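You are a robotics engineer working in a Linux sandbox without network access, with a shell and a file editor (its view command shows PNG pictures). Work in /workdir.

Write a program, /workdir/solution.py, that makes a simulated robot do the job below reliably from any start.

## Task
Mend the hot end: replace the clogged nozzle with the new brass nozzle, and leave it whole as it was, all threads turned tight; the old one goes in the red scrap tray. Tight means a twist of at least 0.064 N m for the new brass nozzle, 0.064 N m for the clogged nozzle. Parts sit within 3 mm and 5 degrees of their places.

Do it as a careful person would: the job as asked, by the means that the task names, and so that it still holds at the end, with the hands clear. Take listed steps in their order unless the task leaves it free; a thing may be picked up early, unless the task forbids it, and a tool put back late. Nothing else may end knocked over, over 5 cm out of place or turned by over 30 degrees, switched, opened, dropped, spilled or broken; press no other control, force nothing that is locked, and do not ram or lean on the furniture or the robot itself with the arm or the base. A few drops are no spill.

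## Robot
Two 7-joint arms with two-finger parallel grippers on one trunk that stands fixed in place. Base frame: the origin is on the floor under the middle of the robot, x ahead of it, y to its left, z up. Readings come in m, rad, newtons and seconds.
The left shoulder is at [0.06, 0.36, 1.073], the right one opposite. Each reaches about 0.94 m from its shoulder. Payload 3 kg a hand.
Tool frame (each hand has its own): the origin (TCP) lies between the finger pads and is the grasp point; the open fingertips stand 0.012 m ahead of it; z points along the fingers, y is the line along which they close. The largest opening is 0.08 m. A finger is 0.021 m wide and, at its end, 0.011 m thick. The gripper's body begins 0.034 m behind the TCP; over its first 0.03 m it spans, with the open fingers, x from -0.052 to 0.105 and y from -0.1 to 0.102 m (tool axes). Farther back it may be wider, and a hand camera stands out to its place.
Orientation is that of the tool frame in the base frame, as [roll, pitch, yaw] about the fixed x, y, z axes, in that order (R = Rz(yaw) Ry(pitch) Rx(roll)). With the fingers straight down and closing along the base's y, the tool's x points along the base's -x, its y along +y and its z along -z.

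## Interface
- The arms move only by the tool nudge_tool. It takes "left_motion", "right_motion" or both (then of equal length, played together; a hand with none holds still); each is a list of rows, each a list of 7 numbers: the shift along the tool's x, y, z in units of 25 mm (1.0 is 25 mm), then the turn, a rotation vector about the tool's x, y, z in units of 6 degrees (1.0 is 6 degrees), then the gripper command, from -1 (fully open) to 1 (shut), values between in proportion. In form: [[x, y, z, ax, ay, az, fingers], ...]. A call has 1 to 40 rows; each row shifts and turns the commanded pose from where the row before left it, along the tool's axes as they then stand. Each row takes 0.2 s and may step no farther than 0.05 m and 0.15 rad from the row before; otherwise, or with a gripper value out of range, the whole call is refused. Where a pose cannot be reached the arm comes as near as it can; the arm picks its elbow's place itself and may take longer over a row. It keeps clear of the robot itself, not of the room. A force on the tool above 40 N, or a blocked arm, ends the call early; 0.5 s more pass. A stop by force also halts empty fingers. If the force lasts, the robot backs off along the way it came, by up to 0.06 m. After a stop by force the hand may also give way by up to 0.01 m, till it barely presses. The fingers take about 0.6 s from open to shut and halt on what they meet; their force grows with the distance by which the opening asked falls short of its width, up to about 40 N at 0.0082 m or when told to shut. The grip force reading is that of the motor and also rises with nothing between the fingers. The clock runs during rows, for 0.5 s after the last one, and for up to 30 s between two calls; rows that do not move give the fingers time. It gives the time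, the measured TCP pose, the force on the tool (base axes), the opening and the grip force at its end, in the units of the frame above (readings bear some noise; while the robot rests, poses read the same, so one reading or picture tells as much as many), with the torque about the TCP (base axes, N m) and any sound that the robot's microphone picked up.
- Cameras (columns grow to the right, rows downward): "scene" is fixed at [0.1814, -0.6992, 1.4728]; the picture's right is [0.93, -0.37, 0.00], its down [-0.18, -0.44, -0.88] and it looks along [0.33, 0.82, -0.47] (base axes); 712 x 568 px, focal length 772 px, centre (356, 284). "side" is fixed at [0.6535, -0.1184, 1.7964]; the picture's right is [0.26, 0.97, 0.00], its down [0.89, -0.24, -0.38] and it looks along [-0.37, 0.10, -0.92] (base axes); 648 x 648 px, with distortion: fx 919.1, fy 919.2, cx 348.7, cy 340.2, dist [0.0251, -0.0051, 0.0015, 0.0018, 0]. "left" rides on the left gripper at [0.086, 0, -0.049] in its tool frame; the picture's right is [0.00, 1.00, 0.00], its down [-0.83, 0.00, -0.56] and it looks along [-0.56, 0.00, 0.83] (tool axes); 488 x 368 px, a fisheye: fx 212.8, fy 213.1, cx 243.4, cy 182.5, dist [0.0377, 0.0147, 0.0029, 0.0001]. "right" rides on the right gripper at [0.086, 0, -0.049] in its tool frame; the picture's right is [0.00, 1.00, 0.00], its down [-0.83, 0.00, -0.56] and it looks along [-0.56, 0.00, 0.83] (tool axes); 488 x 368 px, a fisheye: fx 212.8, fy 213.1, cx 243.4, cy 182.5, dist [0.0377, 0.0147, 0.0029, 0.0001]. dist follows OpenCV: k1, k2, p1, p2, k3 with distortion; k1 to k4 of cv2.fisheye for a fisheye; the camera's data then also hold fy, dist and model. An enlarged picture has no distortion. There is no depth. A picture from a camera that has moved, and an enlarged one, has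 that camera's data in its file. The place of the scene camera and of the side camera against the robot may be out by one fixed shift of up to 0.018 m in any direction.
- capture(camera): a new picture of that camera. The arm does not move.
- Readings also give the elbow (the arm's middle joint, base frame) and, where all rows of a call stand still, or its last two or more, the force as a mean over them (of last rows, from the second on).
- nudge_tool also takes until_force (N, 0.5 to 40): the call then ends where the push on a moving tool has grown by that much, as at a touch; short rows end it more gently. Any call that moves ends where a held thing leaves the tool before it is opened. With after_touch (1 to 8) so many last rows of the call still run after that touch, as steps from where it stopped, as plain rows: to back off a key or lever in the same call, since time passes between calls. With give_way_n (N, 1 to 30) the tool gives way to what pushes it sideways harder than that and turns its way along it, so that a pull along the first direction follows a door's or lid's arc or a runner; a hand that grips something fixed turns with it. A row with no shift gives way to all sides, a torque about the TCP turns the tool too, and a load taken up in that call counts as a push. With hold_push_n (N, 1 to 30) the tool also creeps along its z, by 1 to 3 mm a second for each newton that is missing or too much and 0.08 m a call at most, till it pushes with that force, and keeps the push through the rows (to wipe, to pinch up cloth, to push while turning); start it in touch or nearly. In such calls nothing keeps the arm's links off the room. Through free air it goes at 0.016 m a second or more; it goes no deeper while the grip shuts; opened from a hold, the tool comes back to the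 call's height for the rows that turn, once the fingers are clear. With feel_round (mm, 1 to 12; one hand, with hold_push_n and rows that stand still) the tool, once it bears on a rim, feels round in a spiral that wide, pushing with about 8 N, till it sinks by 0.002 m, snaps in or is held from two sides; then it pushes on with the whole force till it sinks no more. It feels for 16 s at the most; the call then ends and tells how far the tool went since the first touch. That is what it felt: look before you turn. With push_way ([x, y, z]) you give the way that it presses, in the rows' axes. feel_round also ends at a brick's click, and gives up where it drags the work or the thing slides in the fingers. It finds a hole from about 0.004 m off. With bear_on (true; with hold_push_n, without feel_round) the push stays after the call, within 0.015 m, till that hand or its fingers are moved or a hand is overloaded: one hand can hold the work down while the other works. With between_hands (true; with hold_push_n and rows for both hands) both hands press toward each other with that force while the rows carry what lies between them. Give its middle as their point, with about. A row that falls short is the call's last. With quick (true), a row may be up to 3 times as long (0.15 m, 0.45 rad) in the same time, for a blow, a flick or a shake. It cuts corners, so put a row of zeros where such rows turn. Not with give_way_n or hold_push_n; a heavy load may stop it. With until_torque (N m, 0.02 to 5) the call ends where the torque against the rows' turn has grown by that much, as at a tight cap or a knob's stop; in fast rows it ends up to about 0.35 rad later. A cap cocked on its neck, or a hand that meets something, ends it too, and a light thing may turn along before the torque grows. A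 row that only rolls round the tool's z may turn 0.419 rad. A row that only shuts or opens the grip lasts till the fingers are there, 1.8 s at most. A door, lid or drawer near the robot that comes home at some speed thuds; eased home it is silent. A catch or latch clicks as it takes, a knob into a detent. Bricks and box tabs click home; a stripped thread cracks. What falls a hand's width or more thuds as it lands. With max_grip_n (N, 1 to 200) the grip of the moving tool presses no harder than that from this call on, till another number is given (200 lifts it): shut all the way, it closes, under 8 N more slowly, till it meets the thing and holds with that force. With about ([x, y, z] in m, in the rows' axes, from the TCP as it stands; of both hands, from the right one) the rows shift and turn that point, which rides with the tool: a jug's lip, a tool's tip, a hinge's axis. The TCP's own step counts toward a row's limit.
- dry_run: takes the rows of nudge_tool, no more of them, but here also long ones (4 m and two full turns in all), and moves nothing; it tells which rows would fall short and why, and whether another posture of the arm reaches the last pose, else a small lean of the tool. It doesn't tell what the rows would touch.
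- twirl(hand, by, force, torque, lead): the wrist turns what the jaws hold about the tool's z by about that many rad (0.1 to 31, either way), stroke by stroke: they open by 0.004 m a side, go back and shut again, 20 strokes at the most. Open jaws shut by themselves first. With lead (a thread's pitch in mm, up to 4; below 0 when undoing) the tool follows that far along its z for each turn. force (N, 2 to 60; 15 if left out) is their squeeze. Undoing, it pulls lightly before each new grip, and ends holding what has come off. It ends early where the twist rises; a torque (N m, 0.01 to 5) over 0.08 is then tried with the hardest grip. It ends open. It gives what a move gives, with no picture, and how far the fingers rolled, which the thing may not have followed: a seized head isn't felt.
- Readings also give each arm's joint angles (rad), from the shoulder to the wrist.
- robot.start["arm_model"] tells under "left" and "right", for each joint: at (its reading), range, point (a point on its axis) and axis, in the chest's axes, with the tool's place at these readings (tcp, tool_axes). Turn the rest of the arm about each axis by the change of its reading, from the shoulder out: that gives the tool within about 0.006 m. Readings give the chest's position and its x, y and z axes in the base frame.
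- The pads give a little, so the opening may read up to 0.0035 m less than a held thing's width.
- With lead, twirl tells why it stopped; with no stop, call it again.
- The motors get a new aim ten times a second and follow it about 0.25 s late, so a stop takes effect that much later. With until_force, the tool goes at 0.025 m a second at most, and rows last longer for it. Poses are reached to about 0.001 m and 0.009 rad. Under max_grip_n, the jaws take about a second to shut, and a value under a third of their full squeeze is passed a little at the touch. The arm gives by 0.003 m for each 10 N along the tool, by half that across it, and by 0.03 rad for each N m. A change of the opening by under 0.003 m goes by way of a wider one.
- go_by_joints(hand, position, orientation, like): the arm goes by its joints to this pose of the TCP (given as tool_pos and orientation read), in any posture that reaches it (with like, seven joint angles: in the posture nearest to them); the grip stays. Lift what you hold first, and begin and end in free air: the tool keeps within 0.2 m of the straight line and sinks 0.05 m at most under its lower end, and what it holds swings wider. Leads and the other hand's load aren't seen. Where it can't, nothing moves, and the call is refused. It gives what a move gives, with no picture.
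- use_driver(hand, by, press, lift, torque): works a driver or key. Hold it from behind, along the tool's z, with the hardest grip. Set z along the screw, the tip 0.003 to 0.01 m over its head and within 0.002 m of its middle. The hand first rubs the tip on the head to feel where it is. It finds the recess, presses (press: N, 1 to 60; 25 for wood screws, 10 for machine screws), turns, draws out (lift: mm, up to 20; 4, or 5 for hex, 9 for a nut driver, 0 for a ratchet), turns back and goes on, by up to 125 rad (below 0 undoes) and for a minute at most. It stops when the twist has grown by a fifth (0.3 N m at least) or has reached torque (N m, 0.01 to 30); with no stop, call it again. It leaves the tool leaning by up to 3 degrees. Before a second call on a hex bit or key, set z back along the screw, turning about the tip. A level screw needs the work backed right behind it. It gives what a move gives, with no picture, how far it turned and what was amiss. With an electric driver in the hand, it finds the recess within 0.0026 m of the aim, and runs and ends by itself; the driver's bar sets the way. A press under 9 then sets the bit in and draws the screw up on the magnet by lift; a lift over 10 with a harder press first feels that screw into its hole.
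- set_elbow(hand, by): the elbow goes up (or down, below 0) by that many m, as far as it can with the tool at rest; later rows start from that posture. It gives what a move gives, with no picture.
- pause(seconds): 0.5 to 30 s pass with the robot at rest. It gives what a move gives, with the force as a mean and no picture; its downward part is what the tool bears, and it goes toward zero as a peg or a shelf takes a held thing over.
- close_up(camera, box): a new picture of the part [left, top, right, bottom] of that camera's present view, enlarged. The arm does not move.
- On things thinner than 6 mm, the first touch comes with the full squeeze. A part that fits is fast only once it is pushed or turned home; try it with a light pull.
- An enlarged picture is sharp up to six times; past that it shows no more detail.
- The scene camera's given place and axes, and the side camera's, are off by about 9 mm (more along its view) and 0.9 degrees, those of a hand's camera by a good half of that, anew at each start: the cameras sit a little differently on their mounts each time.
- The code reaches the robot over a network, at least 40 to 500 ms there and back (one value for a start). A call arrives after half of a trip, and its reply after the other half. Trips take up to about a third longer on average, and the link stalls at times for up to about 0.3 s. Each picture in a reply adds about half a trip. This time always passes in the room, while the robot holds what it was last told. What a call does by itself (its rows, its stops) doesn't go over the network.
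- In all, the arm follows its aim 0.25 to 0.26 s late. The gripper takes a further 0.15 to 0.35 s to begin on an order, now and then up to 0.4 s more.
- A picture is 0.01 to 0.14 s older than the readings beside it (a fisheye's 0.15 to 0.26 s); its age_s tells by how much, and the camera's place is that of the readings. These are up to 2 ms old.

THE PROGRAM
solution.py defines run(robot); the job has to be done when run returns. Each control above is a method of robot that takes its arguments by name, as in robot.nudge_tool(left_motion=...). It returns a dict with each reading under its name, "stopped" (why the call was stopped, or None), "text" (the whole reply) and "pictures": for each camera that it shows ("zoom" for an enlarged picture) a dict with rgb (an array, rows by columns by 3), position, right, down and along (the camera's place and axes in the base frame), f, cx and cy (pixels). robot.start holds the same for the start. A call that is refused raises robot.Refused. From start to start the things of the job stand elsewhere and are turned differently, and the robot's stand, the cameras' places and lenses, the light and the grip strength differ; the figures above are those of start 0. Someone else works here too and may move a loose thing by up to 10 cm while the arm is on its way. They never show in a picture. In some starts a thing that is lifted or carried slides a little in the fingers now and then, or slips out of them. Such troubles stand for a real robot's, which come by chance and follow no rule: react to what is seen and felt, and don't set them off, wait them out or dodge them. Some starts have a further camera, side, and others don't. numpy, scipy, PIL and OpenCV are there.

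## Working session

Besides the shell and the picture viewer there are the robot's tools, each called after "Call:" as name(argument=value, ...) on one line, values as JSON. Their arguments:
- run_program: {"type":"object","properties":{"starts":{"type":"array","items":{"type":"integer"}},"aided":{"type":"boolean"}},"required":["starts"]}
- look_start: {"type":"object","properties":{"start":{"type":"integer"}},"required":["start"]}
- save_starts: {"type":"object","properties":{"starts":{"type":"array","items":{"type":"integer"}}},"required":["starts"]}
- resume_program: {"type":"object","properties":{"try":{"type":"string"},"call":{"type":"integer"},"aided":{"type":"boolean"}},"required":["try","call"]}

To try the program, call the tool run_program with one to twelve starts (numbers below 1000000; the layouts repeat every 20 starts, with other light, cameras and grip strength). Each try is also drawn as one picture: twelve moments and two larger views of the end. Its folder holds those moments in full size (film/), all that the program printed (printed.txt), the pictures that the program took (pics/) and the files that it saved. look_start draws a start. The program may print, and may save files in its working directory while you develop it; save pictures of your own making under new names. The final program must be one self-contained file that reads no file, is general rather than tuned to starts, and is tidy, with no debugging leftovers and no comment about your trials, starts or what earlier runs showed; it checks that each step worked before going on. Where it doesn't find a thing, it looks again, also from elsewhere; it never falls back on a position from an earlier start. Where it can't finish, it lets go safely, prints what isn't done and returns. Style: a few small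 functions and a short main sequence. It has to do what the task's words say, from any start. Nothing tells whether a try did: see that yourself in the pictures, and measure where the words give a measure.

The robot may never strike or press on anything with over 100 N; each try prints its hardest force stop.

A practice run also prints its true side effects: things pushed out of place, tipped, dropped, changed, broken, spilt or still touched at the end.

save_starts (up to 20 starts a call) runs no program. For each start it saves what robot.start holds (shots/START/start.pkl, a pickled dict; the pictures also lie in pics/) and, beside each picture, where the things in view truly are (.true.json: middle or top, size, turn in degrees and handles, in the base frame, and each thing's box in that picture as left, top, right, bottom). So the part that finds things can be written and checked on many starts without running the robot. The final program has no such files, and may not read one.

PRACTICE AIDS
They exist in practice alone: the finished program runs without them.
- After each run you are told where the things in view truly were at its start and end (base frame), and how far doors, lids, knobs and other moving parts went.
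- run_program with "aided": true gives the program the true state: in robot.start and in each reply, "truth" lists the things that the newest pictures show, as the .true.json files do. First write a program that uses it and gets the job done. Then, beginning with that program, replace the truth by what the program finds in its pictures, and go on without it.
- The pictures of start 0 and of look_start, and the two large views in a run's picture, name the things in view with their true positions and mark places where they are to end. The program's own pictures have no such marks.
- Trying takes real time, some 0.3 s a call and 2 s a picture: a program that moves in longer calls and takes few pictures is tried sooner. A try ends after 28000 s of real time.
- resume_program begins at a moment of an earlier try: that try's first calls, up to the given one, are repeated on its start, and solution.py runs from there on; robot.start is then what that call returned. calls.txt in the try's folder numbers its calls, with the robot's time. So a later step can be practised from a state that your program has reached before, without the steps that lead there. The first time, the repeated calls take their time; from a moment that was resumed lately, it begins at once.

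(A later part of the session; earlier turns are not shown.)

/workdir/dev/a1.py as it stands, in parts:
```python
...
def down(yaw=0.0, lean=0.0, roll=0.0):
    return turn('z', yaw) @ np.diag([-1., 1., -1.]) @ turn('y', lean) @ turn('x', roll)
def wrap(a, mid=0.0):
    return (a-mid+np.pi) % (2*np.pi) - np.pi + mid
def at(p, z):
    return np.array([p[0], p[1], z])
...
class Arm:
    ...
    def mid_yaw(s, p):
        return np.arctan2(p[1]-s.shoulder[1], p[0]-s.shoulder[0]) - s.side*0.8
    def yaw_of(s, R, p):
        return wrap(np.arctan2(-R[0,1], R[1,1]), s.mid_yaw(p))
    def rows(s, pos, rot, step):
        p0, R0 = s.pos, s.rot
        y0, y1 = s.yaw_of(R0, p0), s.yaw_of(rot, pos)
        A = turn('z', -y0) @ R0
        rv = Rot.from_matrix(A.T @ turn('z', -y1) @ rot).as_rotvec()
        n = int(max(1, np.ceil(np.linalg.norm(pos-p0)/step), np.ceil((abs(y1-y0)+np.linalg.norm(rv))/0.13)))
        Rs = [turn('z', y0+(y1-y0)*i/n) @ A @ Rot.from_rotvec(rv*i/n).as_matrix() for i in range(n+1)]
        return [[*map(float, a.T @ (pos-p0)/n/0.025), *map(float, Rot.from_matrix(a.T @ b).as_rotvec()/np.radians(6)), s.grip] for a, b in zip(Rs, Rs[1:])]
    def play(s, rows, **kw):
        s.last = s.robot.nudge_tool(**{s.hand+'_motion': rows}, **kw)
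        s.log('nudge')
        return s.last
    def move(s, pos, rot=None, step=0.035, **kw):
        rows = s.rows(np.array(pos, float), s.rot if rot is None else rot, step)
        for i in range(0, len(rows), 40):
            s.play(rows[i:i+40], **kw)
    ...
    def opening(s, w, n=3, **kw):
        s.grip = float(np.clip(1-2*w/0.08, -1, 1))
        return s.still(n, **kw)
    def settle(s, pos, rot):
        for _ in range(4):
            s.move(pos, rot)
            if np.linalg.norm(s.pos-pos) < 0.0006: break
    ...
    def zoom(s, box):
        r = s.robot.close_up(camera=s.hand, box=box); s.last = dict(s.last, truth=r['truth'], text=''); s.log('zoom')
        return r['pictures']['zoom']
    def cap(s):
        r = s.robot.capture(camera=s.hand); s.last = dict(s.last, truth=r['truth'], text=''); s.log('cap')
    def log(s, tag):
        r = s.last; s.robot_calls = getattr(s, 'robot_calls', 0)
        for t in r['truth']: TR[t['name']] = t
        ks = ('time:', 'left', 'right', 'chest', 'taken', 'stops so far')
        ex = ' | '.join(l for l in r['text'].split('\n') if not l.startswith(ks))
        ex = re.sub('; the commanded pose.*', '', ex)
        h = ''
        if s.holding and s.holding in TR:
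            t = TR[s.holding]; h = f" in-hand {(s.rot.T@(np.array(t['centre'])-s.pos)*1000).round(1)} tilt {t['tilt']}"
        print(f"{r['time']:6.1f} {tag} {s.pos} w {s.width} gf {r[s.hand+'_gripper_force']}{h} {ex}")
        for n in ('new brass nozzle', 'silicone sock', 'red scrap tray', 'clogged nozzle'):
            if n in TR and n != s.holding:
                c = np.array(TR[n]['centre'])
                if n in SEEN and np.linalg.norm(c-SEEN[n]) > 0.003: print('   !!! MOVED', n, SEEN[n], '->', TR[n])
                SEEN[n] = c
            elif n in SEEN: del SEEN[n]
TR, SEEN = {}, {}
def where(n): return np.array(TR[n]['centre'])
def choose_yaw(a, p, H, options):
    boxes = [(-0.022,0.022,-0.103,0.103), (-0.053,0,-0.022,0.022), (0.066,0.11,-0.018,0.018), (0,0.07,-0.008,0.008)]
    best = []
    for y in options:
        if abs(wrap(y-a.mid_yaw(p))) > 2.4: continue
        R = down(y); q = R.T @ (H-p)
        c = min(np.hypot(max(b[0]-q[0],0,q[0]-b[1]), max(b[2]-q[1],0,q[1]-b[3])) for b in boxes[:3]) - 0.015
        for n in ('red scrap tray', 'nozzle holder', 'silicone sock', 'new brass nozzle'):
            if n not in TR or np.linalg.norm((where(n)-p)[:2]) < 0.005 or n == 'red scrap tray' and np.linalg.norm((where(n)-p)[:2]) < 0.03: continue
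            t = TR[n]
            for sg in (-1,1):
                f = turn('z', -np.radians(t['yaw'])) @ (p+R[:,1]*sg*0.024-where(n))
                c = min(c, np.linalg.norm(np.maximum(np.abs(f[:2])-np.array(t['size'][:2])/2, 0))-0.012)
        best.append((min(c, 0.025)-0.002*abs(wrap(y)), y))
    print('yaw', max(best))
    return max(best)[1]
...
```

Call:
run_program(starts=[1,2,3,19], aided=true)

```text
start 1: the program ran to its end; ended at 225 s after 84 calls; force stops 0; side effects: none; picture: runs/012_start1/film.png
truly, at the start (base frame, m): new brass nozzle middle [0.274, 0.036, 0.913], turned -84.0 degrees; silicone sock middle [0.335, 0.06, 0.972], turned -90.0 degrees; clogged nozzle middle [0.335, 0.06, 0.976], turned -90.0 degrees; scrap top [0.335, -0.09, 0.904], turned -90.0 degrees; sanding block middle [0.535, 0.265, 0.914], turned -18.0 degrees; sponge middle [0.56, 0.375, 0.916]; filament end middle [0.5, 0.435, 0.901], turned -90.0 degrees; printed test pin middle [0.67, 0.235, 0.925], turned -90.0 degrees; printed box cover middle [0.54, 0.14, 0.907], turned -99.0 degrees; printed fit gauge middle [0.7, 0.3, 0.914], turned -70.0 degrees; nozzle holder middle [0.325, 0.195, 0.907], turned -90.0 degrees; bed glue tin middle [0.72, 0.41, 0.91], turned -114.0 degrees; peeled brim middle [0.635, 0.126, 0.9], turned 40.0 degrees; spare build plate middle [0.59, 0.54, 0.902], turned -83.0 degrees; felt dauber middle [0.735, 0.5, 0.935], turned -90.0 degrees; sample tray middle [0.76, -0.04, 0.914], turned -90.0 degrees
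truly, at the end (base frame, m): new brass nozzle middle [0.274, 0.036, 0.913], turned -84.0 degrees; silicone sock middle [0.424, 0.06, 0.912], turned 90.0 degrees; clogged nozzle middle [0.335, 0.06, 0.98], turned 159.0 degrees; scrap top [0.335, -0.09, 0.904], turned -90.0 degrees; nozzle holder middle [0.325, 0.195, 0.907], turned -90.0 degrees; red scrap tray middle [0.335, -0.09, 0.911], turned -90.0 degrees; printed box cover middle [0.54, 0.14, 0.907], turned -99.0 degrees; sanding block middle [0.535, 0.265, 0.914], turned -18.0 degrees; peeled brim middle [0.635, 0.126, 0.9], turned 40.0 degrees; printed test pin middle [0.67, 0.235, 0.925], turned -90.0 degrees; sponge middle [0.56, 0.375, 0.916]
.1 
 214.2 nudge [0.3356 0.0576 1.0389] w 0.0304 gf 0.1 
 215.0 nudge [0.3356 0.0576 1.0389] w 0.0304 gf 0.1 
 215.8 nudge [0.3356 0.0576 1.0389] w 0.0304 gf 0.0 
 216.6 nudge [0.3356 0.0576 1.0389] w 0.0304 gf 0.1 
 216.6 zoom [0.3356 0.0576 1.0389] w 0.0304 gf 0.1 
 219.2 nudge [0.3355 0.0576 1.0389] w 0.0 gf 19.1 
 219.2 zoom [0.3355 0.0576 1.0389] w 0.0 gf 19.1 in-hand [-17.6  61.9 126.3] tilt 0 
 220.2 nudge [0.3356 0.0576 1.0389] w 0.0 gf 19.8 in-hand [-17.6  62.2 126.2] tilt 0 
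 221.0 nudge [0.3355 0.0576 1.0389] w 0.0 gf 19.4 in-hand [-17.6  62.1 126.2] tilt 0 
 224.8 nudge [0.3349 0.0566 1.1206] w 0.0 gf 19.4 in-hand [-18.   60.8 207.9] tilt 0 
 224.8 cap [0.3349 0.0566 1.1206] w 0.0 gf 19.4 in-hand [-18.   60.8 207.9] tilt 0 
LOST new brass nozzle {'name': 'new brass nozzle', 'centre': [0.274, 0.036, 0.913], 'size': [0.014, 0.014, 0.027], 'yaw': -84.0, 'tilt': 0, 'foot_top_z': [0.9, 0.927]}
 224.8 zoom [0.3349 0.0566 1.1206] w 0.0 gf 19.4 in-hand [-18.   60.8 207.9] tilt 0

start 2: the program ran to its end; ended at 228 s after 80 calls; force stops 0; side effects: he clogged was dropped, not set down; picture: runs/012_start2/film.png
truly, at the start (base frame, m): new brass nozzle middle [0.299, 0.181, 0.913], turned 121.0 degrees; silicone sock middle [0.385, 0.11, 0.972], turned -90.0 degrees; clogged nozzle middle [0.385, 0.11, 0.976], turned -90.0 degrees; scrap top [0.326, 0.031, 0.904], turned 160.0 degrees; nozzle holder middle [0.375, 0.245, 0.907], turned -90.0 degrees; sanding block middle [0.585, 0.315, 0.914], turned -18.0 degrees; sponge middle [0.61, 0.425, 0.916]; printed box cover middle [0.59, 0.19, 0.907], turned -99.0 degrees; printed test pin middle [0.72, 0.285, 0.925], turned -90.0 degrees; peeled brim middle [0.685, 0.176, 0.9], turned 40.0 degrees; red scrap tray middle [0.326, 0.031, 0.911], turned 160.0 degrees; printed fit gauge middle [0.75, 0.35, 0.914], turned -70.0 degrees
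truly, at the end (base frame, m): new brass nozzle middle [0.299, 0.181, 0.913], turned 121.0 degrees; silicone sock middle [0.475, 0.11, 0.912], turned 90.0 degrees; clogged nozzle middle [0.379, 0.067, 0.913], turned 13.0 degrees; scrap top [0.326, 0.031, 0.904], turned 160.0 degrees; red scrap tray middle [0.326, 0.031, 0.911], turned 160.0 degrees; nozzle holder middle [0.375, 0.245, 0.907], turned -90.0 degrees; printed box cover middle [0.59, 0.19, 0.907], turned -99.0 degrees; sanding block middle [0.585, 0.315, 0.914], turned -18.0 degrees; peeled brim middle [0.685, 0.176, 0.9], turned 40.0 degrees; printed test pin middle [0.72, 0.285, 0.925], turned -90.0 degrees; sponge middle [0.61, 0.425, 0.916]
0.3862 0.1172 1.0413] w 0.0306 gf 0.0 
 215.4 nudge [0.3862 0.1186 1.0411] w 0.0306 gf 0.0 
 216.4 nudge [0.3865 0.12   1.0412] w 0.0306 gf 0.0 
 217.4 nudge [0.3863 0.1207 1.0412] w 0.0306 gf 0.1 
 217.4 zoom [0.3863 0.1207 1.0412] w 0.0306 gf 0.1 
 220.7 nudge [0.3863 0.1206 1.0412] w 0.0 gf 20.9 
 220.7 zoom [0.3863 0.1206 1.0412] w 0.0 gf 20.9 in-hand [-104.4    7.9  129.4] tilt 0 
 222.2 nudge [0.3868 0.1219 1.0414] w 0.0 gf 21.1 in-hand [-104.1    8.   129.6] tilt 0 
 223.2 nudge [0.3873 0.1225 1.0414] w 0.0 gf 21.4 in-hand [-104.     9.   129.6] tilt 0 
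 227.4 nudge [0.3883 0.1224 1.1223] w 0.0 gf 21.2 in-hand [-102.7    6.3  211.3] tilt 0 
 227.4 cap [0.3883 0.1224 1.1223] w 0.0 gf 21.2 in-hand [-102.7    6.3  211.3] tilt 0 
LOST new brass nozzle {'name': 'new brass nozzle', 'centre': [0.299, 0.181, 0.913], 'size': [0.014, 0.014, 0.027], 'yaw': 121.0, 'tilt': 0, 'foot_top_z': [0.9, 0.927]}
 227.4 zoom [0.3883 0.1224 1.1223] w 0.0 gf 21.2 in-hand [-102.7    6.3  211.3] tilt 0

start 3: the program ran to its end; ended at 359 s after 117 calls; force stops 0; side effects: none; picture: runs/012_start3/film.png
truly, at the start (base frame, m): new brass nozzle middle [0.379, 0.249, 0.913], turned 97.0 degrees; silicone sock middle [0.435, 0.06, 0.972], turned -90.0 degrees; clogged nozzle middle [0.435, 0.06, 0.976], turned -90.0 degrees; scrap top [0.435, -0.09, 0.904], turned -90.0 degrees; sanding block middle [0.635, 0.265, 0.914], turned -18.0 degrees; sponge middle [0.66, 0.375, 0.916]; filament end middle [0.6, 0.435, 0.901], turned -90.0 degrees; printed test pin middle [0.77, 0.235, 0.925], turned -90.0 degrees; printed box cover middle [0.64, 0.14, 0.907], turned -99.0 degrees; printed fit gauge middle [0.8, 0.3, 0.914], turned -70.0 degrees; nozzle holder middle [0.425, 0.195, 0.907], turned -90.0 degrees; bed glue tin middle [0.82, 0.41, 0.91], turned -114.0 degrees; red scrap tray middle [0.435, -0.09, 0.911], turned -90.0 degrees; peeled brim middle [0.735, 0.126, 0.9], turned 40.0 degrees; spare build plate middle [0.69, 0.54, 0.902], turned -83.0 degrees; felt dauber middle [0.835, 0.5, 0.935], turned -90.0 degrees
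truly, at the end (base frame, m): new brass nozzle middle [0.435, 0.06, 0.976], turned 112.0 degrees; silicone sock middle [0.435, 0.06, 0.972], turned -90.0 degrees; clogged nozzle middle [0.435, -0.09, 0.917], turned -103.0 degrees; scrap top [0.435, -0.09, 0.904], turned -90.0 degrees; nozzle holder middle [0.425, 0.195, 0.907], turned -90.0 degrees; red scrap tray middle [0.435, -0.09, 0.911], turned -90.0 degrees; printed box cover middle [0.64, 0.14, 0.907], turned -99.0 degrees; sanding block middle [0.635, 0.265, 0.914], turned -18.0 degrees; peeled brim middle [0.735, 0.126, 0.9], turned 40.0 degrees; printed test pin middle [0.77, 0.235, 0.925], turned -90.0 degrees
348.5 zoom [0.4354 0.0602 1.0141] w 0.0256 gf 22.1 in-hand [ 0.4 -0.2  7.1] tilt 0 
 349.4 nudge [0.4353 0.0602 1.006 ] w 0.0256 gf 22.1 in-hand [ 0.4 -0.2  7. ] tilt 1 
 350.1 nudge [0.4355 0.06   0.9944] w 0.0256 gf 21.9 in-hand [0.5 0.1 7.4] tilt 0 
 350.9 nudge [0.4352 0.0601 0.9921] w 0.0256 gf 22.2 in-hand [ 0.2 -0.1  7.1] tilt 0 
 351.6 nudge [0.4353 0.0601 0.9923] w 0.0256 gf 21.5 in-hand [ 0.3 -0.1  7.3] tilt 0 
 352.4 nudge [0.4355 0.0601 0.9932] w 0.0256 gf 22.3 in-hand [ 0.5 -0.1  6.2] tilt 0 
 354.8 nudge [0.4356 0.0598 0.9791] w 0.0256 gf 22.3 in-hand [0.6 0.2 7.1] tilt 0 the left tool went since the first touch: [0.0002, -0.0001, -0.0007] | heard: snap | stopped in row 5 (left hand): it sank and bears again, or is held from two sides
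 356.4 nudge [0.4356 0.0598 0.9791] w 0.0498 gf 0.1 in-hand [0.6 0.2 7.1] tilt 0 
 357.1 nudge [0.4341 0.0596 1.0106] w 0.0498 gf 0.0 
 357.1 zoom [0.4341 0.0596 1.0106] w 0.0498 gf 0.0 
 358.5 nudge [0.4358 0.0605 1.1497] w 0.0498 gf 0.0

start 19: the program ran to its end; ended at 390 s after 118 calls; force stops 2, the hardest at 48 N; side effects: none; picture: runs/012_start19/film.png
truly, at the start (base frame, m): new brass nozzle middle [0.456, 0.026, 0.919], turned -85.0 degrees; silicone sock middle [0.435, 0.06, 0.972], turned -90.0 degrees; clogged nozzle middle [0.435, 0.06, 0.976], turned -90.0 degrees; scrap top [0.435, -0.09, 0.904], turned -90.0 degrees; sanding block middle [0.635, 0.265, 0.914], turned -18.0 degrees; sponge middle [0.66, 0.375, 0.916]; filament end middle [0.6, 0.435, 0.901], turned -90.0 degrees; nozzle holder middle [0.425, 0.195, 0.907], turned -90.0 degrees; printed box cover middle [0.64, 0.14, 0.907], turned -99.0 degrees; printed test pin middle [0.77, 0.235, 0.925], turned -90.0 degrees; red scrap tray middle [0.435, -0.09, 0.911], turned -90.0 degrees; printed fit gauge middle [0.8, 0.3, 0.914], turned -70.0 degrees; peeled brim middle [0.735, 0.126, 0.9], turned 40.0 degrees; spare build plate middle [0.69, 0.54, 0.902], turned -83.0 degrees; bed glue tin middle [0.82, 0.41, 0.91], turned -114.0 degrees; felt dauber middle [0.835, 0.5, 0.935], turned -90.0 degrees
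truly, at the end (base frame, m): new brass nozzle middle [0.435, 0.06, 0.976], turned -33.0 degrees; silicone sock middle [0.435, 0.06, 0.972], turned -90.0 degrees; clogged nozzle middle [0.435, -0.09, 0.917], turned -127.0 degrees; scrap top [0.435, -0.09, 0.904], turned -90.0 degrees; nozzle holder middle [0.425, 0.195, 0.907], turned -90.0 degrees; red scrap tray middle [0.435, -0.09, 0.911], turned -90.0 degrees; printed box cover middle [0.64, 0.14, 0.907], turned -99.0 degrees; sanding block middle [0.635, 0.265, 0.914], turned -18.0 degrees; peeled brim middle [0.735, 0.126, 0.9], turned 40.0 degrees; printed test pin middle [0.77, 0.235, 0.925], turned -90.0 degrees; sponge middle [0.66, 0.375, 0.916]
0 
 379.7 nudge [0.4381 0.0611 1.0308] w 0.0256 gf 22.8 in-hand [ 1.1 -0.1  6.8] tilt 0 
 380.5 nudge [0.4331 0.0604 1.0152] w 0.0256 gf 23.1 in-hand [0.1 0.6 7.2] tilt 0 
 380.5 zoom [0.4331 0.0604 1.0152] w 0.0256 gf 23.1 in-hand [0.1 0.6 7.2] tilt 0 
 381.6 nudge [0.4351 0.0592 1.0051] w 0.0256 gf 23.4 in-hand [ 1.1 -0.2  7.1] tilt 1 
 382.4 nudge [0.4349 0.0584 0.9929] w 0.0256 gf 23.3 in-hand [ 0.9 -0.4  6.9] tilt 0 
 383.2 nudge [0.4349 0.0596 0.9926] w 0.0256 gf 23.4 in-hand [-0.1  0.4  6.6] tilt 0 
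 385.8 nudge [0.4355 0.0598 0.9791] w 0.0256 gf 23.4 in-hand [0.5 0.2 7.1] tilt 0 the left tool went since the first touch: [0.0002, 0.0003, -0.0007] | heard: snap | stopped in row 5 (left hand): it sank and bears again, or is held from two sides
 387.4 nudge [0.4354 0.0598 0.9791] w 0.0495 gf 0.1 in-hand [0.4 0.2 7.1] tilt 0 
 388.2 nudge [0.4353 0.0616 1.0102] w 0.0495 gf 0.0 
 388.2 zoom [0.4353 0.0616 1.0102] w 0.0495 gf 0.0 
 389.9 nudge [0.4381 0.0608 1.1493] w 0.0495 gf 0.0
```

```bash
cd /workdir; for d in runs/012*; do echo == $d; grep -E 'MOVED|LOST|heard|twirl|left the|slid|Error' $d/printed.txt | cut -c1-250; done
```

```text
== runs/012_start1
  41.2 nudge [0.335  0.0599 0.9786] w 0.0257 gf 16.6 heard: pop
 141.9 twirl [0.3349 0.0602 0.9887] w 0.0217 gf 0.1 in-hand [ 0.3 -0.1 10.7] tilt 0 fingers rolled: -17.279 | strokes: 7
 200.3 twirl [0.3351 0.0598 0.9956] w 0.0127 gf 22.2 in-hand [-0.1  0.  10.6] tilt 1 fingers rolled: -12.566 | strokes: 5 | stopped: it has come off its thread and is still held
LOST new brass nozzle {'name': 'new brass nozzle', 'centre': [0.274, 0.036, 0.913], 'size': [0.014, 0.014, 0.027], 'yaw': -84.0, 'tilt': 0, 'foot_top_z': [0.9, 0.927]}
== runs/012_start19
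  43.9 nudge [0.435  0.0597 1.0299] w 0.0259 gf 18.1 in-hand [-0.   0.3  5.9] tilt 1 heard: pop
 134.8 twirl [0.4352 0.06   0.988 ] w 0.0217 gf 0.1 in-hand [ 0.2  0.2 10. ] tilt 0 fingers rolled: -16.755 | strokes: 6
 179.6 twirl [0.4354 0.0593 0.9928] w 0.0127 gf 23.1 in-hand [0.6 0.1 8.8] tilt 0 fingers rolled: -9.425 | strokes: 4 | stopped: it has come off its thread and is still held
 284.0 twirl [0.4349 0.0598 0.9929] w 0.022 gf 0.1 in-hand [-0.1 -0.2 16.9] tilt 0 fingers rolled: 19.548 | strokes: 7
 360.6 twirl [0.4357 0.0606 0.99  ] w 0.0214 gf 0.1 in-hand [-0.9  0.  14. ] tilt 0 fingers rolled: 11.1 | strokes: 8 | stopped: the twist at the wrist rose to the torque asked for
 385.8 nudge [0.4355 0.0598 0.9791] w 0.0256 gf 23.4 in-hand [0.5 0.2 7.1] tilt 0 the left tool went since the first touch: [0.0002, 0.0003, -0.0007] | heard: snap | stopped in row 5 (left hand): it sank and bears again, or is held from two sides
== runs/012_start2
  50.7 nudge [0.385  0.1095 1.0297] w 0.0259 gf 18.8 in-hand [-0.  -0.5  6.7] tilt 0 heard: pop
 151.4 twirl [0.3852 0.1095 0.9877] w 0.0217 gf 0.0 in-hand [-0.5  0.1  9.7] tilt 0 fingers rolled: -17.453 | strokes: 7
 195.9 twirl [0.3855 0.11   0.9943] w 0.0124 gf 23.7 in-hand [ 0.1 -0.6 10.3] tilt 0 fingers rolled: -9.425 | strokes: 4 | stopped: it has come off its thread and is still held
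LOST new brass nozzle {'name': 'new brass nozzle', 'centre': [0.299, 0.181, 0.913], 'size': [0.014, 0.014, 0.027], 'yaw': 121.0, 'tilt': 0, 'foot_top_z': [0.9, 0.927]}
== runs/012_start3
  40.0 nudge [0.4341 0.0586 1.0305] w 0.0257 gf 17.8 in-hand [-0.9  0.4  7.5] tilt 0 heard: pop
 138.0 twirl [0.4353 0.0604 0.9878] w 0.0212 gf 0.1 in-hand [0.4 0.  9.8] tilt 0 fingers rolled: -16.755 | strokes: 6
 183.7 twirl [0.435  0.0608 0.9939] w 0.0128 gf 22.2 in-hand [ 0.6 -0.4  9.9] tilt 1 fingers rolled: -9.425 | strokes: 4 | stopped: it has come off its thread and is still held
 283.7 twirl [0.4352 0.0596 0.9847] w 0.0215 gf 0.0 in-hand [-0.4 -0.2  8.7] tilt 0 fingers rolled: 19.548 | strokes: 7
 321.3 twirl [0.4351 0.0596 0.9829] w 0.0215 gf 0.1 in-hand [ 0.2 -0.4  6.9] tilt 0 fingers rolled: 5.637 | strokes: 4 | stopped: the twist at the wrist rose to the torque asked for
 354.8 nudge [0.4356 0.0598 0.9791] w 0.0256 gf 22.3 in-hand [0.6 0.2 7.1] tilt 0 the left tool went since the first touch: [0.0002, -0.0001, -0.0007] | heard: snap | stopped in row 5 (left hand): it sank and bears again, or is held from two sides
```

```bash
cd /workdir; for s in 1 2; do echo == $s; grep -A22 'come off' runs/012_start$s/printed.txt | cut -c1-260; done; echo == 19; grep -A42 'come off' runs/012_start19/printed.txt | tail -26| cut -c1-220
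```

```text
== 1
 200.3 twirl [0.3351 0.0598 0.9956] w 0.0127 gf 22.2 in-hand [-0.1  0.  10.6] tilt 1 fingers rolled: -12.566 | strokes: 5 | stopped: it has come off its thread and is still held
 201.7 nudge [0.3353 0.0604 1.0304] w 0.0122 gf 45.8 in-hand [ 0.5  0.2 10.4] tilt 1 
 201.7 zoom [0.3353 0.0604 1.0304] w 0.0122 gf 45.8 in-hand [ 0.5  0.2 10.4] tilt 1 
 203.7 nudge [0.3349 0.0603 1.039 ] w 0.0122 gf 46.1 in-hand [ 0.4  0.  11. ] tilt 0 
 203.7 cap [0.3349 0.0603 1.039 ] w 0.0122 gf 46.1 in-hand [ 0.4  0.  11. ] tilt 0 
yaw (np.float64(0.025), np.float64(0.0))
 204.7 nudge [0.3347 0.0604 1.0392] w 0.0122 gf 45.9 in-hand [ 0.6 -0.1 11.2] tilt 0 
 204.7 cap [0.3347 0.0604 1.0392] w 0.0122 gf 45.9 in-hand [ 0.6 -0.1 11.2] tilt 0 
 205.6 nudge [0.3347 0.0604 1.0392] w 0.0122 gf 46.5 in-hand [ 0.6 -0.1 11.2] tilt 0 
 206.5 nudge [0.3347 0.0604 1.0392] w 0.0122 gf 45.8 in-hand [ 0.6 -0.1 11.2] tilt 0 
 207.3 nudge [0.3347 0.0604 1.0392] w 0.0122 gf 46.0 in-hand [ 0.6 -0.1 11.2] tilt 0 
 208.7 nudge [0.3347 0.0604 1.0392] w 0.0304 gf 0.1 in-hand [ 0.8 -0.2 59.2] tilt 0 
 209.5 nudge [0.3356 0.0575 1.0389] w 0.0304 gf 0.1 
 209.5 zoom [0.3356 0.0575 1.0389] w 0.0304 gf 0.1 
 210.5 nudge [0.3355 0.0577 1.0389] w 0.0304 gf 0.0 
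 211.3 nudge [0.3356 0.0576 1.0389] w 0.0304 gf 0.0 
 211.3 zoom [0.3356 0.0576 1.0389] w 0.0304 gf 0.0 
yaw (np.float64(0.007970733614681976), np.float64(4.1887902047863905))
 212.3 nudge [0.3356 0.0576 1.0389] w 0.0304 gf 0.1 
 212.3 zoom [0.3356 0.0576 1.0389] w 0.0304 gf 0.1 
 213.2 nudge [0.3356 0.0576 1.0389] w 0.0304 gf 0.1 
 213.2 zoom [0.3356 0.0576 1.0389] w 0.0304 gf 0.1 
 214.2 nudge [0.3356 0.0576 1.0389] w 0.0304 gf 0.1 
== 2
 195.9 twirl [0.3855 0.11   0.9943] w 0.0124 gf 23.7 in-hand [ 0.1 -0.6 10.3] tilt 0 fingers rolled: -9.425 | strokes: 4 | stopped: it has come off its thread and is still held
 197.1 nudge [0.386  0.1104 1.0299] w 0.0126 gf 48.1 in-hand [ 0.4 -0.   9.9] tilt 0 
 197.1 zoom [0.386  0.1104 1.0299] w 0.0126 gf 48.1 in-hand [1.2 1.2 8.9] tilt 0 
 199.7 nudge [0.3858 0.1112 1.0393] w 0.0126 gf 48.4 in-hand [ 0.3 -0.1  9.3] tilt 1 
 199.7 cap [0.3858 0.1112 1.0393] w 0.0126 gf 48.4 in-hand [ 0.3 -0.1  9.3] tilt 1 
yaw (np.float64(0.024476401224401704), np.float64(0.2617993877991494))
 201.2 nudge [0.3858 0.1113 1.0404] w 0.0126 gf 48.2 in-hand [ 0.4 -0.   9.4] tilt 1 
 201.2 cap [0.3858 0.1113 1.0404] w 0.0126 gf 48.2 in-hand [ 0.4 -0.   9.4] tilt 1 
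 202.7 nudge [0.3861 0.1129 1.0405] w 0.0126 gf 48.4 in-hand [-0.1 -0.1  9.5] tilt 1 
 203.7 nudge [0.386  0.1128 1.0405] w 0.0126 gf 48.5 in-hand [-0.1 -0.2  9.5] tilt 1 
 204.7 nudge [0.3863 0.1142 1.0404] w 0.0126 gf 48.3 in-hand [-0.   0.2  9.4] tilt 1 
 206.5 nudge [0.3863 0.1141 1.0404] w 0.0306 gf 0.1 in-hand [ 26.6  38.6 127.7] tilt 89 
 207.5 nudge [0.3849 0.1124 1.0405] w 0.0306 gf 0.0 
 207.5 zoom [0.3849 0.1124 1.0405] w 0.0306 gf 0.0 
 209.0 nudge [0.3849 0.1124 1.0405] w 0.0306 gf 0.1 
 210.0 nudge [0.3851 0.1138 1.0414] w 0.0306 gf 0.0 
 210.0 zoom [0.3851 0.1138 1.0414] w 0.0306 gf 0.0 
yaw (np.float64(0.025), np.float64(0.0))
 211.5 nudge [0.3854 0.1152 1.0411] w 0.0306 gf 0.1 
 211.5 zoom [0.3854 0.1152 1.0411] w 0.0306 gf 0.1 
 213.0 nudge [0.3856 0.1167 1.0413] w 0.0306 gf 0.1 
 213.0 zoom [0.3856 0.1167 1.0413] w 0.0306 gf 0.1 
 214.4 nudge [0.3862 0.1172 1.0413] w 0.0306 gf 0.0 
== 19
yaw (np.float64(0.000850468626277735), np.float64(5.235987755982989))
 195.7 nudge [0.4372 0.0592 1.0289] w 0.0301 gf 0.0 
 198.1 nudge [0.4543 0.0271 1.0304] w 0.0301 gf 0.1 
 198.1 zoom [0.4543 0.0271 1.0304] w 0.0301 gf 0.1 
 199.5 nudge [0.457  0.0265 0.9582] w 0.0301 gf 0.0 
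 199.5 zoom [0.457  0.0265 0.9582] w 0.0301 gf 0.0 
 200.8 nudge [0.4565 0.0259 0.9362] w 0.0301 gf 0.1 stopped in row 1 (left hand): the force on the tool passed its limit at 43 N (the readings are from after the stop)
 201.6 nudge [0.4564 0.0259 0.936 ] w 0.0301 gf 0.0 
 202.5 nudge [0.4564 0.0261 0.9359] w 0.0301 gf 0.0 
 203.5 nudge [0.4571 0.0263 0.9355] w 0.0301 gf 0.1 stopped in row 1 (left hand): the force on the tool passed its limit at 48 N (the readings are from after the stop)
 203.5 zoom [0.4571 0.0263 0.9355] w 0.0301 gf 0.1 
 206.1 nudge [0.457  0.0259 0.9357] w 0.0127 gf 21.8 
 206.1 zoom [0.457  0.0259 0.9357] w 0.0127 gf 21.8 in-hand [ 0.8  0.5 15.7] tilt 2 
 207.6 nudge [0.4568 0.0255 1.0316] w 0.0127 gf 22.0 in-hand [ 0.7 -0.5 16.6] tilt 2 
 210.0 nudge [0.4345 0.0604 1.0278] w 0.0127 gf 21.8 in-hand [ 0.5 -0.4 15.8] tilt 2 
 210.8 nudge [0.4341 0.0609 1.0002] w 0.0127 gf 22.2 in-hand [ 0.1  0.1 16.2] tilt 1 
 210.8 zoom [0.4341 0.0609 1.0002] w 0.0127 gf 22.2 in-hand [ 0.1  0.1 16.2] tilt 1 
 211.9 nudge [0.4358 0.0596 1.0043] w 0.0127 gf 21.6 in-hand [ 0.8 -0.6 16.3] tilt 1 
 212.7 nudge [0.4348 0.0592 0.9982] w 0.0127 gf 21.4 in-hand [ 0.8 -0.1 15.2] tilt 1 
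 213.5 nudge [0.4351 0.06   0.9953] w 0.0127 gf 21.5 in-hand [ 0.1 -0.  15.3] tilt 0 
 214.4 nudge [0.4351 0.06   0.9953] w 0.0127 gf 21.9 in-hand [ 0.1 -0.  15.3] tilt 0 
 215.2 nudge [0.4353 0.06   0.9957] w 0.0127 gf 21.3 in-hand [ 0.3 -0.1 15.7] tilt 0 
 219.6 nudge [0.436  0.0598 0.9946] w 0.0127 gf 21.6 in-hand [ 1.   0.2 14.6] tilt 0 the left tool went since the first touch: [0.0001, 0.0001, -0.0002] | stopped in row 5 (left hand): it sank and bears again, or is held
 219.6 zoom [0.436  0.0598 0.9946] w 0.0127 gf 21.6 in-hand [ 1.   0.2 14.6] tilt 0 
 284.0 twirl [0.4349 0.0598 0.9929] w 0.022 gf 0.1 in-hand [-0.1 -0.2 16.9] tilt 0 fingers rolled: 19.548 | strokes: 7
 360.6 twirl [0.4357 0.0606 0.99  ] w 0.0214 gf 0.1 in-hand [-0.9  0.  14. ] tilt 0 fingers rolled: 11.1 | strokes: 8 | stopped: the twist at the wrist rose to the torque asked for
```

View /workdir/runs/012_start1/film.png

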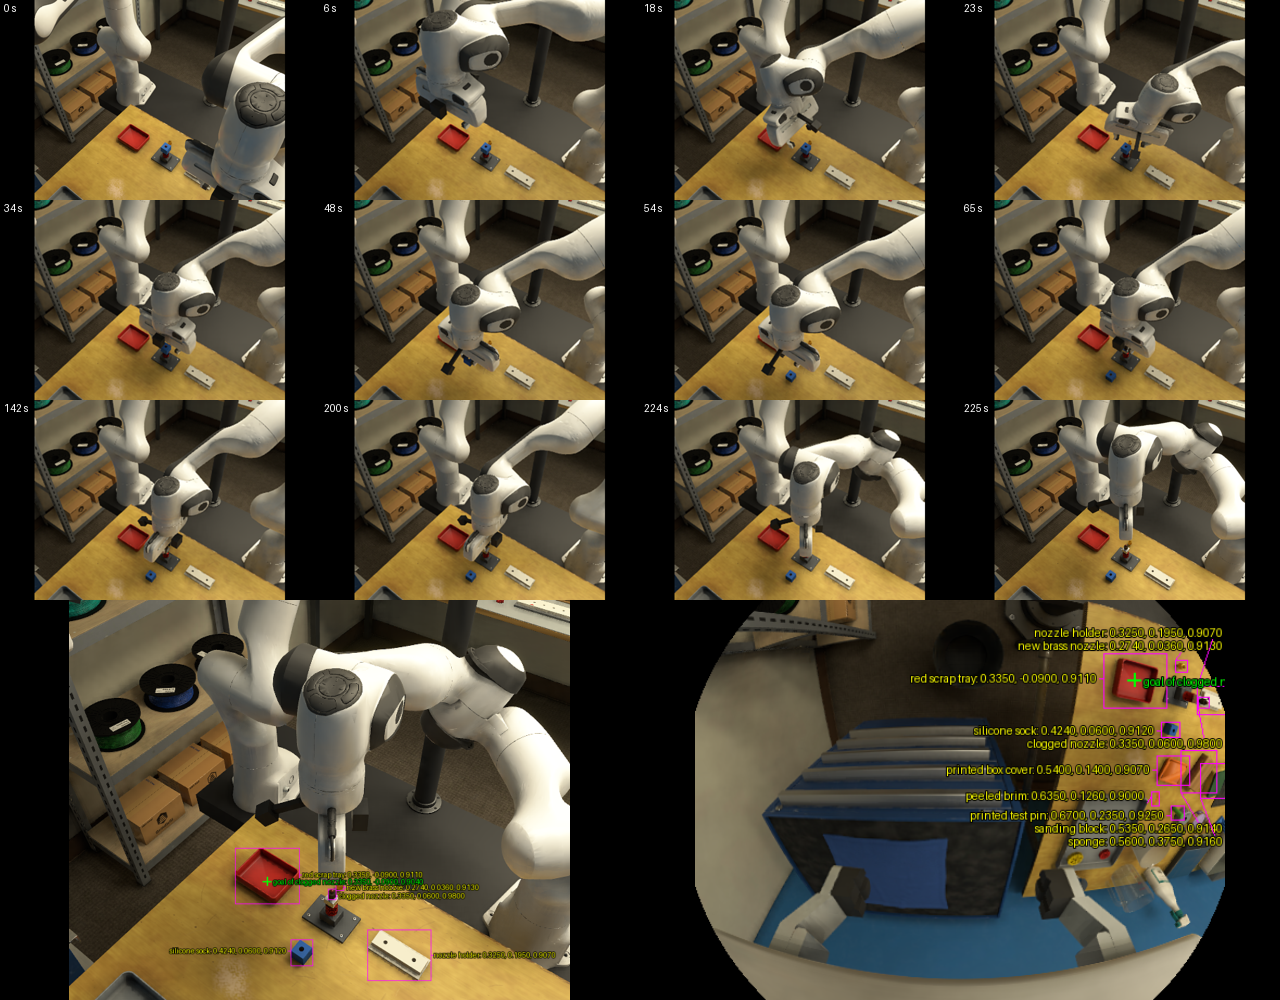

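```bash
cd /workdir; grep -n -A4 twirl runs/012_start1/calls.txt | tail -8; cat > dev/p10.py <<'EOF'
def run(robot):
    TR.update({t['name']: t for t in robot.start['truth']})
    a = Arm(robot, 'left'); a.grip = 1.0
    print(a.last['text'])
    rows = a.rows(np.array([0.335,0.06,1.03]), a.rot, 0.035); a.play(rows)
    rows = a.rows(np.array([0.335,0.06,1.1]), down(), 0.035)
    print(len(rows), rows[0])
    print(robot.dry_run(left_motion=rows)['text'])
    a.play(rows); print(a.last['text'])
EOF
(sed '/^def run/,$d' dev/a1.py; cat dev/p10.py) > solution.py
```

```text
51:51 141.9 s twirl
52:52 200.3 s twirl
53-53 201.7 s nudge_tool
54-54 201.8 s close_up
55-55 203.7 s nudge_tool
56-56 203.8 s capture
```

Call:
resume_program(try="runs/012_start1", call=52, aided=true)

```text
start 1: the program crashed; ended at 200 s after 0 calls; force stops 0; side effects: he clogged is still touched; picture: runs/013_start1/film.png
truly, at the start (base frame, m): new brass nozzle middle [0.274, 0.036, 0.913], turned -84.0 degrees; silicone sock middle [0.335, 0.06, 0.972], turned -90.0 degrees; clogged nozzle middle [0.335, 0.06, 0.976], turned -90.0 degrees; scrap top [0.335, -0.09, 0.904], turned -90.0 degrees; sanding block middle [0.535, 0.265, 0.914], turned -18.0 degrees; sponge middle [0.56, 0.375, 0.916]; filament end middle [0.5, 0.435, 0.901], turned -90.0 degrees; printed test pin middle [0.67, 0.235, 0.925], turned -90.0 degrees; printed box cover middle [0.54, 0.14, 0.907], turned -99.0 degrees; printed fit gauge middle [0.7, 0.3, 0.914], turned -70.0 degrees; nozzle holder middle [0.325, 0.195, 0.907], turned -90.0 degrees; bed glue tin middle [0.72, 0.41, 0.91], turned -114.0 degrees; peeled brim middle [0.635, 0.126, 0.9], turned 40.0 degrees; spare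 build plate middle [0.59, 0.54, 0.902], turned -83.0 degrees; felt dauber middle [0.735, 0.5, 0.935], turned -90.0 degrees; sample tray middle [0.76, -0.04, 0.914], turned -90.0 degrees
truly, at the end (base frame, m): new brass nozzle middle [0.274, 0.036, 0.913], turned -84.0 degrees; silicone sock middle [0.424, 0.059, 0.912], turned 90.0 degrees; clogged nozzle middle [0.335, 0.06, 0.985], turned 121.0 degrees; scrap top [0.335, -0.09, 0.904], turned -90.0 degrees; nozzle holder middle [0.325, 0.195, 0.907], turned -90.0 degrees; red scrap tray middle [0.335, -0.09, 0.911], turned -90.0 degrees; printed box cover middle [0.54, 0.14, 0.907], turned -99.0 degrees; sanding block middle [0.535, 0.265, 0.914], turned -18.0 degrees; peeled brim middle [0.635, 0.126, 0.9], turned 40.0 degrees; printed test pin middle [0.67, 0.235, 0.925], turned -90.0 degrees; sponge middle [0.56, 0.375, 0.916]; printed fit gauge middle [0.7, 0.3, 0.914], turned -70.0 degrees; sample tray middle [0.76, -0.04, 0.914], turned -90.0 degrees
Traceback (most recent call last):
  File "solution.py", line 184, in run
    a = Arm(robot, 'left'); a.grip = 1.0
  File "solution.py", line 29, in __init__
    s.shoulder = np.array([0.06, 0.36*s.side, 1.073]); s.lens = robot.start['pictures'][hand]
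                                                                ~~~~~~~~~~~~~~~~~~~~~~~^^^^^^
KeyError: 'left'
```

```bash
cd /workdir; d=$(ls -d runs/* | tail -1); grep -v -E '^right|^chest' $d/printed.txt | cut -c1-400 | head -40
```

```text
Traceback (most recent call last):
  File "solution.py", line 184, in run
    a = Arm(robot, 'left'); a.grip = 1.0
  File "solution.py", line 29, in __init__
    s.shoulder = np.array([0.06, 0.36*s.side, 1.073]); s.lens = robot.start['pictures'][hand]
                                                                ~~~~~~~~~~~~~~~~~~~~~~~^^^^^^
KeyError: 'left'
```

```bash
cd /workdir; sed -i "s/s.lens = robot.start\['pictures'\]\[hand\]/s.lens = robot.start['pictures'].get(hand)/" dev/a1.py; (sed '/^def run/,$d' dev/a1.py; cat dev/p10.py; echo "    print(' '*1500)") > solution.py
```

```text
(no output)
```

Call:
resume_program(try="runs/012_start1", call=52, aided=true)

```text
start 1: the program ran to its end; ended at 189 s after 3 calls; force stops 0; side effects: he clogged is still touched; picture: runs/014_start1/film.png
truly, at the start (base frame, m): new brass nozzle middle [0.274, 0.036, 0.913], turned -84.0 degrees; silicone sock middle [0.335, 0.06, 0.972], turned -90.0 degrees; clogged nozzle middle [0.335, 0.06, 0.976], turned -90.0 degrees; scrap top [0.335, -0.09, 0.904], turned -90.0 degrees; sanding block middle [0.535, 0.265, 0.914], turned -18.0 degrees; sponge middle [0.56, 0.375, 0.916]; filament end middle [0.5, 0.435, 0.901], turned -90.0 degrees; printed test pin middle [0.67, 0.235, 0.925], turned -90.0 degrees; printed box cover middle [0.54, 0.14, 0.907], turned -99.0 degrees; printed fit gauge middle [0.7, 0.3, 0.914], turned -70.0 degrees; nozzle holder middle [0.325, 0.195, 0.907], turned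 -90.0 degrees; bed glue tin middle [0.72, 0.41, 0.91], turned -114.0 degrees; peeled brim middle [0.635, 0.126, 0.9], turned 40.0 degrees; spare build plate middle [0.59, 0.54, 0.902], turned -83.0 degrees; felt dauber middle [0.735, 0.5, 0.935], turned -90.0 degrees; sample tray middle [0.76, -0.04, 0.914], turned -90.0 degrees
truly, at the end (base frame, m): new brass nozzle middle [0.274, 0.036, 0.913], turned -84.0 degrees; silicone sock middle [0.424, 0.059, 0.912], turned 90.0 degrees; clogged nozzle middle [0.335, 0.06, 1.029], turned -24.0 degrees; scrap top [0.335, -0.09, 0.904], turned -90.0 degrees; nozzle holder middle [0.325, 0.195, 0.907], turned -90.0 degrees; red scrap tray middle [0.335, -0.09, 0.911], turned -90.0 degrees; printed box cover middle [0.54, 0.14, 0.907], turned -99.0 degrees; sanding block middle [0.535, 0.265, 0.914], turned -18.0 degrees; peeled brim middle [0.635, 0.126, 0.9], turned 40.0 degrees; printed test pin middle [0.67, 0.235, 0.925], turned -90.0 degrees; sponge middle [0.56, 0.375, 0.916]
: 0, 'foot_top_z': [1.015, 1.042]}
time: 188.5
left_tool_pos: [0.3354, 0.0597, 1.0382]
left_orientation: [3.137, 0.011, -0.957]
left_ft_force: [-0.3, -0.1, 0.1]
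left_wrist_torque: [-0.02, 0.01, -0.04]
left_gripper_width: 0.0123
left_gripper_force: 46.1
left_joint angles: [-0.78, -1.597, 1.114, 2.428, 1.223, 1.895, 2.068]
left_elbow: [-0.1112, 0.0849, 1.1037]
left hand out of reach, approached as far as the arm can: row 6 (row 6: joint 7 at its end (1 is at the shoulder); short by 0.002 m and 0.122 rad)
right_tool_pos: [0.4197, -0.4597, 1.2999]
right_orientation: [3.141, 0.0, -3.141]
right_ft_force: [0.3, 0.0, 0.2]
right_wrist_torque: [-0.01, -0.02, 0.0]
right_gripper_width: 0.0801
right_gripper_force: 0.1
right_joint angles: [-0.04, -0.539, -0.157, 2.004, -0.08, 1.672, -0.183]
right_elbow: [-0.0329, -0.3711, 1.3877]
left joints allow a turn about the tool's z of: [6.283, 0.0]
chest position: [-0.0, 0.0001, 1.0731]
chest axes: [[1.0, 0.0, 0.0001], [0.0, 1.0, 0.0], [-0.0001, 0.0, 1.0]]
```

```bash
cd /workdir; d=$(ls -d runs/* | tail -1); grep -v -E '^right|^chest' $d/printed.txt | cut -c1-400 | head -40
```

```text
time: 185.6
left_tool_pos: [0.3351, 0.06, 0.9945]
left_orientation: [3.136, 0.008, -1.556]
left_ft_force: [-0.6, 0.0, -0.6]
left_wrist_torque: [0.03, 0.02, -0.01]
left_gripper_width: 0.0127
left_gripper_force: 23.0
left_joint angles: [-0.126, -0.524, 0.953, 2.594, 0.522, 0.949, 2.016]
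left_elbow: [-0.0483, 0.2816, 1.3711]
fingers rolled: -9.425
strokes: 4
stopped: it has come off its thread and is still held
 186.6 nudge [0.3349 0.0604 1.0293] w 0.0123 gf 45.8 
37 [-0.0002540174512603505, 0.0004017644256683613, -0.07643225414176089, -0.0090670164766891, 0.010205830310133744, -1.21257444517169, 1.0]
left hand would fall short: row 6, 7, 8, 9, 10, 11, 12, 13, 14, 15, 16, 17, 18, 19, 20, 21, 22, 23, 24, 25, 26, 27, 28, 29, 30, 31, 32, 33, 34, 35, 36, 37 (row 6: joint 7 at its end (1 is at the shoulder); short by 0.002 m and 0.122 rad; another posture of the arm reaches the last pose)
 188.5 nudge [0.3354 0.0597 1.0382] w 0.0123 gf 46.1 
   !!! MOVED clogged nozzle [0.335 0.061 1.02 ] -> {'name': 'clogged nozzle', 'centre': [0.335, 0.06, 1.029], 'size': [0.014, 0.014, 0.027], 'yaw': -24.0, 'tilt': 0, 'foot_top_z': [1.015, 1.042]}
time: 188.5
left_tool_pos: [0.3354, 0.0597, 1.0382]
left_orientation: [3.137, 0.011, -0.957]
left_ft_force: [-0.3, -0.1, 0.1]
left_wrist_torque: [-0.02, 0.01, -0.04]
left_gripper_width: 0.0123
left_gripper_force: 46.1
left_joint angles: [-0.78, -1.597, 1.114, 2.428, 1.223, 1.895, 2.068]
left_elbow: [-0.1112, 0.0849, 1.1037]
left hand out of reach, approached as far as the arm can: row 6 (row 6: joint 7 at its end (1 is at the shoulder); short by 0.002 m and 0.122 rad)
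left joints allow a turn about the tool's z of: [6.283, 0.0]
                                                                                                                                                                                                                                                                                                                                                                                                                
```

```bash
cd /workdir; python3 - <<'EOF'
s=open('dev/a1.py').read()
s=s.replace("y0, y1 = s.yaw_of(R0, p0), s.yaw_of(rot, pos)","y0, y1 = wrap(s.yaw_of(R0, p0), s.mid_yaw(p0)+s.side*(s.last[s.hand+'_joint angles'][6]+0.785)), s.yaw_of(rot, pos)")
s=s.replace("ks = ('time:', 'left', 'right', 'chest', 'taken', 'stops so far')","ks = ('time:', 'left_', 'right_', 'left joints', 'right joints', 'chest', 'taken', 'stops so far')")
s=s.replace("- s.side*0.8","- s.side*0.65").replace("> 2.4: continue","> 2.2: continue")
open('dev/a1.py','w').write(s)
EOF
cat > dev/p11.py <<'EOF'
def run(robot):
    np.set_printoptions(suppress=True)
    TR.update({t['name']: t for t in robot.start['truth']})
    a = Arm(robot, 'left'); n = 'new brass nozzle'
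    a.opening(0.03)
    a.move(at(where(n), 1.1), down(-0.6)); a.cap()
    for dx, lean, dz, f in ((0.002,0,0.009,25),(0.0035,0,0.009,25),(-0.003,0,0.009,25),(0,0.1,0.009,25),(0,0.2,0.009,25),(0,0.35,0.009,25),(0,0.55,0.006,25)):
        N = where(n); R = down(-0.6, lean)
        print('=====', dx, lean, TR[n])
        p = N+[0,0,0.0015]-R[:,2]*(dz-0.0015)+R[:,0]*dx
        a.move(p+[0,0,0.03], R); a.settle(p, R); a.holding = n
        a.opening(0, max_grip_n=f); a.move(p+[0,0,0.02], R); a.zoom([203,215,283,295])
        a.opening(0, max_grip_n=200); a.zoom([203,215,283,295])
        if TR[n]['tilt'] > 3:
            R = down(-0.6, lean-np.radians(TR[n]['tilt'])); a.move(p+[0,0,0.02], R)
        a.move(p-[0,0,0.006], R, until_force=2); a.opening(0.03); a.holding = None; a.move(p+[0,0,0.04], R)
        if TR[n]['tilt'] > 10: break
    print(' '*1500)
EOF
(sed '/^def run/,$d' dev/a1.py; cat dev/p11.py) > solution.py
```

```text
(no output)
```

Call:
run_program(starts=[0], aided=true)

```text
start 0: the program ran to its end; ended at 65 s after 61 calls; force stops 0; side effects: none; picture: runs/015_start0/film.png
truly, at the start (base frame, m): new brass nozzle middle [0.41, -0.084, 0.913], turned -115.0 degrees; silicone sock middle [0.485, 0.01, 0.972], turned -90.0 degrees; clogged nozzle middle [0.485, 0.01, 0.976], turned -90.0 degrees; scrap top [0.485, -0.14, 0.904], turned -90.0 degrees; nozzle holder middle [0.475, 0.145, 0.907], turned -90.0 degrees; red scrap tray middle [0.485, -0.14, 0.911], turned -90.0 degrees; sanding block middle [0.685, 0.215, 0.914], turned -18.0 degrees; printed box cover middle [0.69, 0.09, 0.907], turned -99.0 degrees
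truly, at the end (base frame, m): new brass nozzle middle [0.406, -0.099, 0.907], turned 168.0 degrees; silicone sock middle [0.485, 0.01, 0.972], turned -90.0 degrees; clogged nozzle middle [0.485, 0.01, 0.976], turned -90.0 degrees; scrap top [0.485, -0.14, 0.904], turned -90.0 degrees; red scrap tray middle [0.485, -0.14, 0.911], turned -90.0 degrees; nozzle holder middle [0.475, 0.145, 0.907], turned -90.0 degrees; printed box cover middle [0.69, 0.09, 0.907], turned -99.0 degrees; sanding block middle [0.685, 0.215, 0.914], turned -18.0 degrees; peeled brim middle [0.785, 0.076, 0.9], turned 40.0 degrees
dge [ 0.4093 -0.0834  0.9523] w 0.0306 gf 0.0 
  54.7 nudge [ 0.4095 -0.0853  0.9224] w 0.0306 gf 0.0 
  55.6 nudge [ 0.4107 -0.084   0.9222] w 0.0306 gf 0.0 
  56.5 nudge [ 0.4106 -0.0837  0.922 ] w 0.0306 gf 0.0 
  58.5 nudge [ 0.4104 -0.0836  0.922 ] w 0.0126 gf 23.8 in-hand [-1.   0.3  8. ] tilt 0 heard: pop
  59.3 nudge [ 0.411  -0.0822  0.9409] w 0.0126 gf 23.5 in-hand [-0.7 -0.3  7.9] tilt 1 
  59.3 zoom [ 0.411  -0.0822  0.9409] w 0.0126 gf 23.5 in-hand [-0.7 -0.3  7.9] tilt 1 
  60.8 nudge [ 0.4109 -0.0822  0.941 ] w 0.0126 gf 40.0 in-hand [-0.8 -0.3  8. ] tilt 1 
  60.8 zoom [ 0.4109 -0.0822  0.941 ] w 0.0126 gf 40.0 in-hand [-0.8 -0.3  8. ] tilt 1 
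  62.6 nudge [ 0.4107 -0.0833  0.9272] w 0.0126 gf 39.6 in-hand [-0.7 -0.1  7.2] tilt 1 heard: snap | stopped in row 1 (left hand): the force on the tool changed by as much as was asked
  64.2 nudge [ 0.4107 -0.0833  0.9273] w 0.0306 gf 0.0 in-hand [-3.6 -7.5 13.9] tilt 32 
  65.1 nudge [ 0.4091 -0.0835  0.9621] w 0.0306 gf 0.0
```

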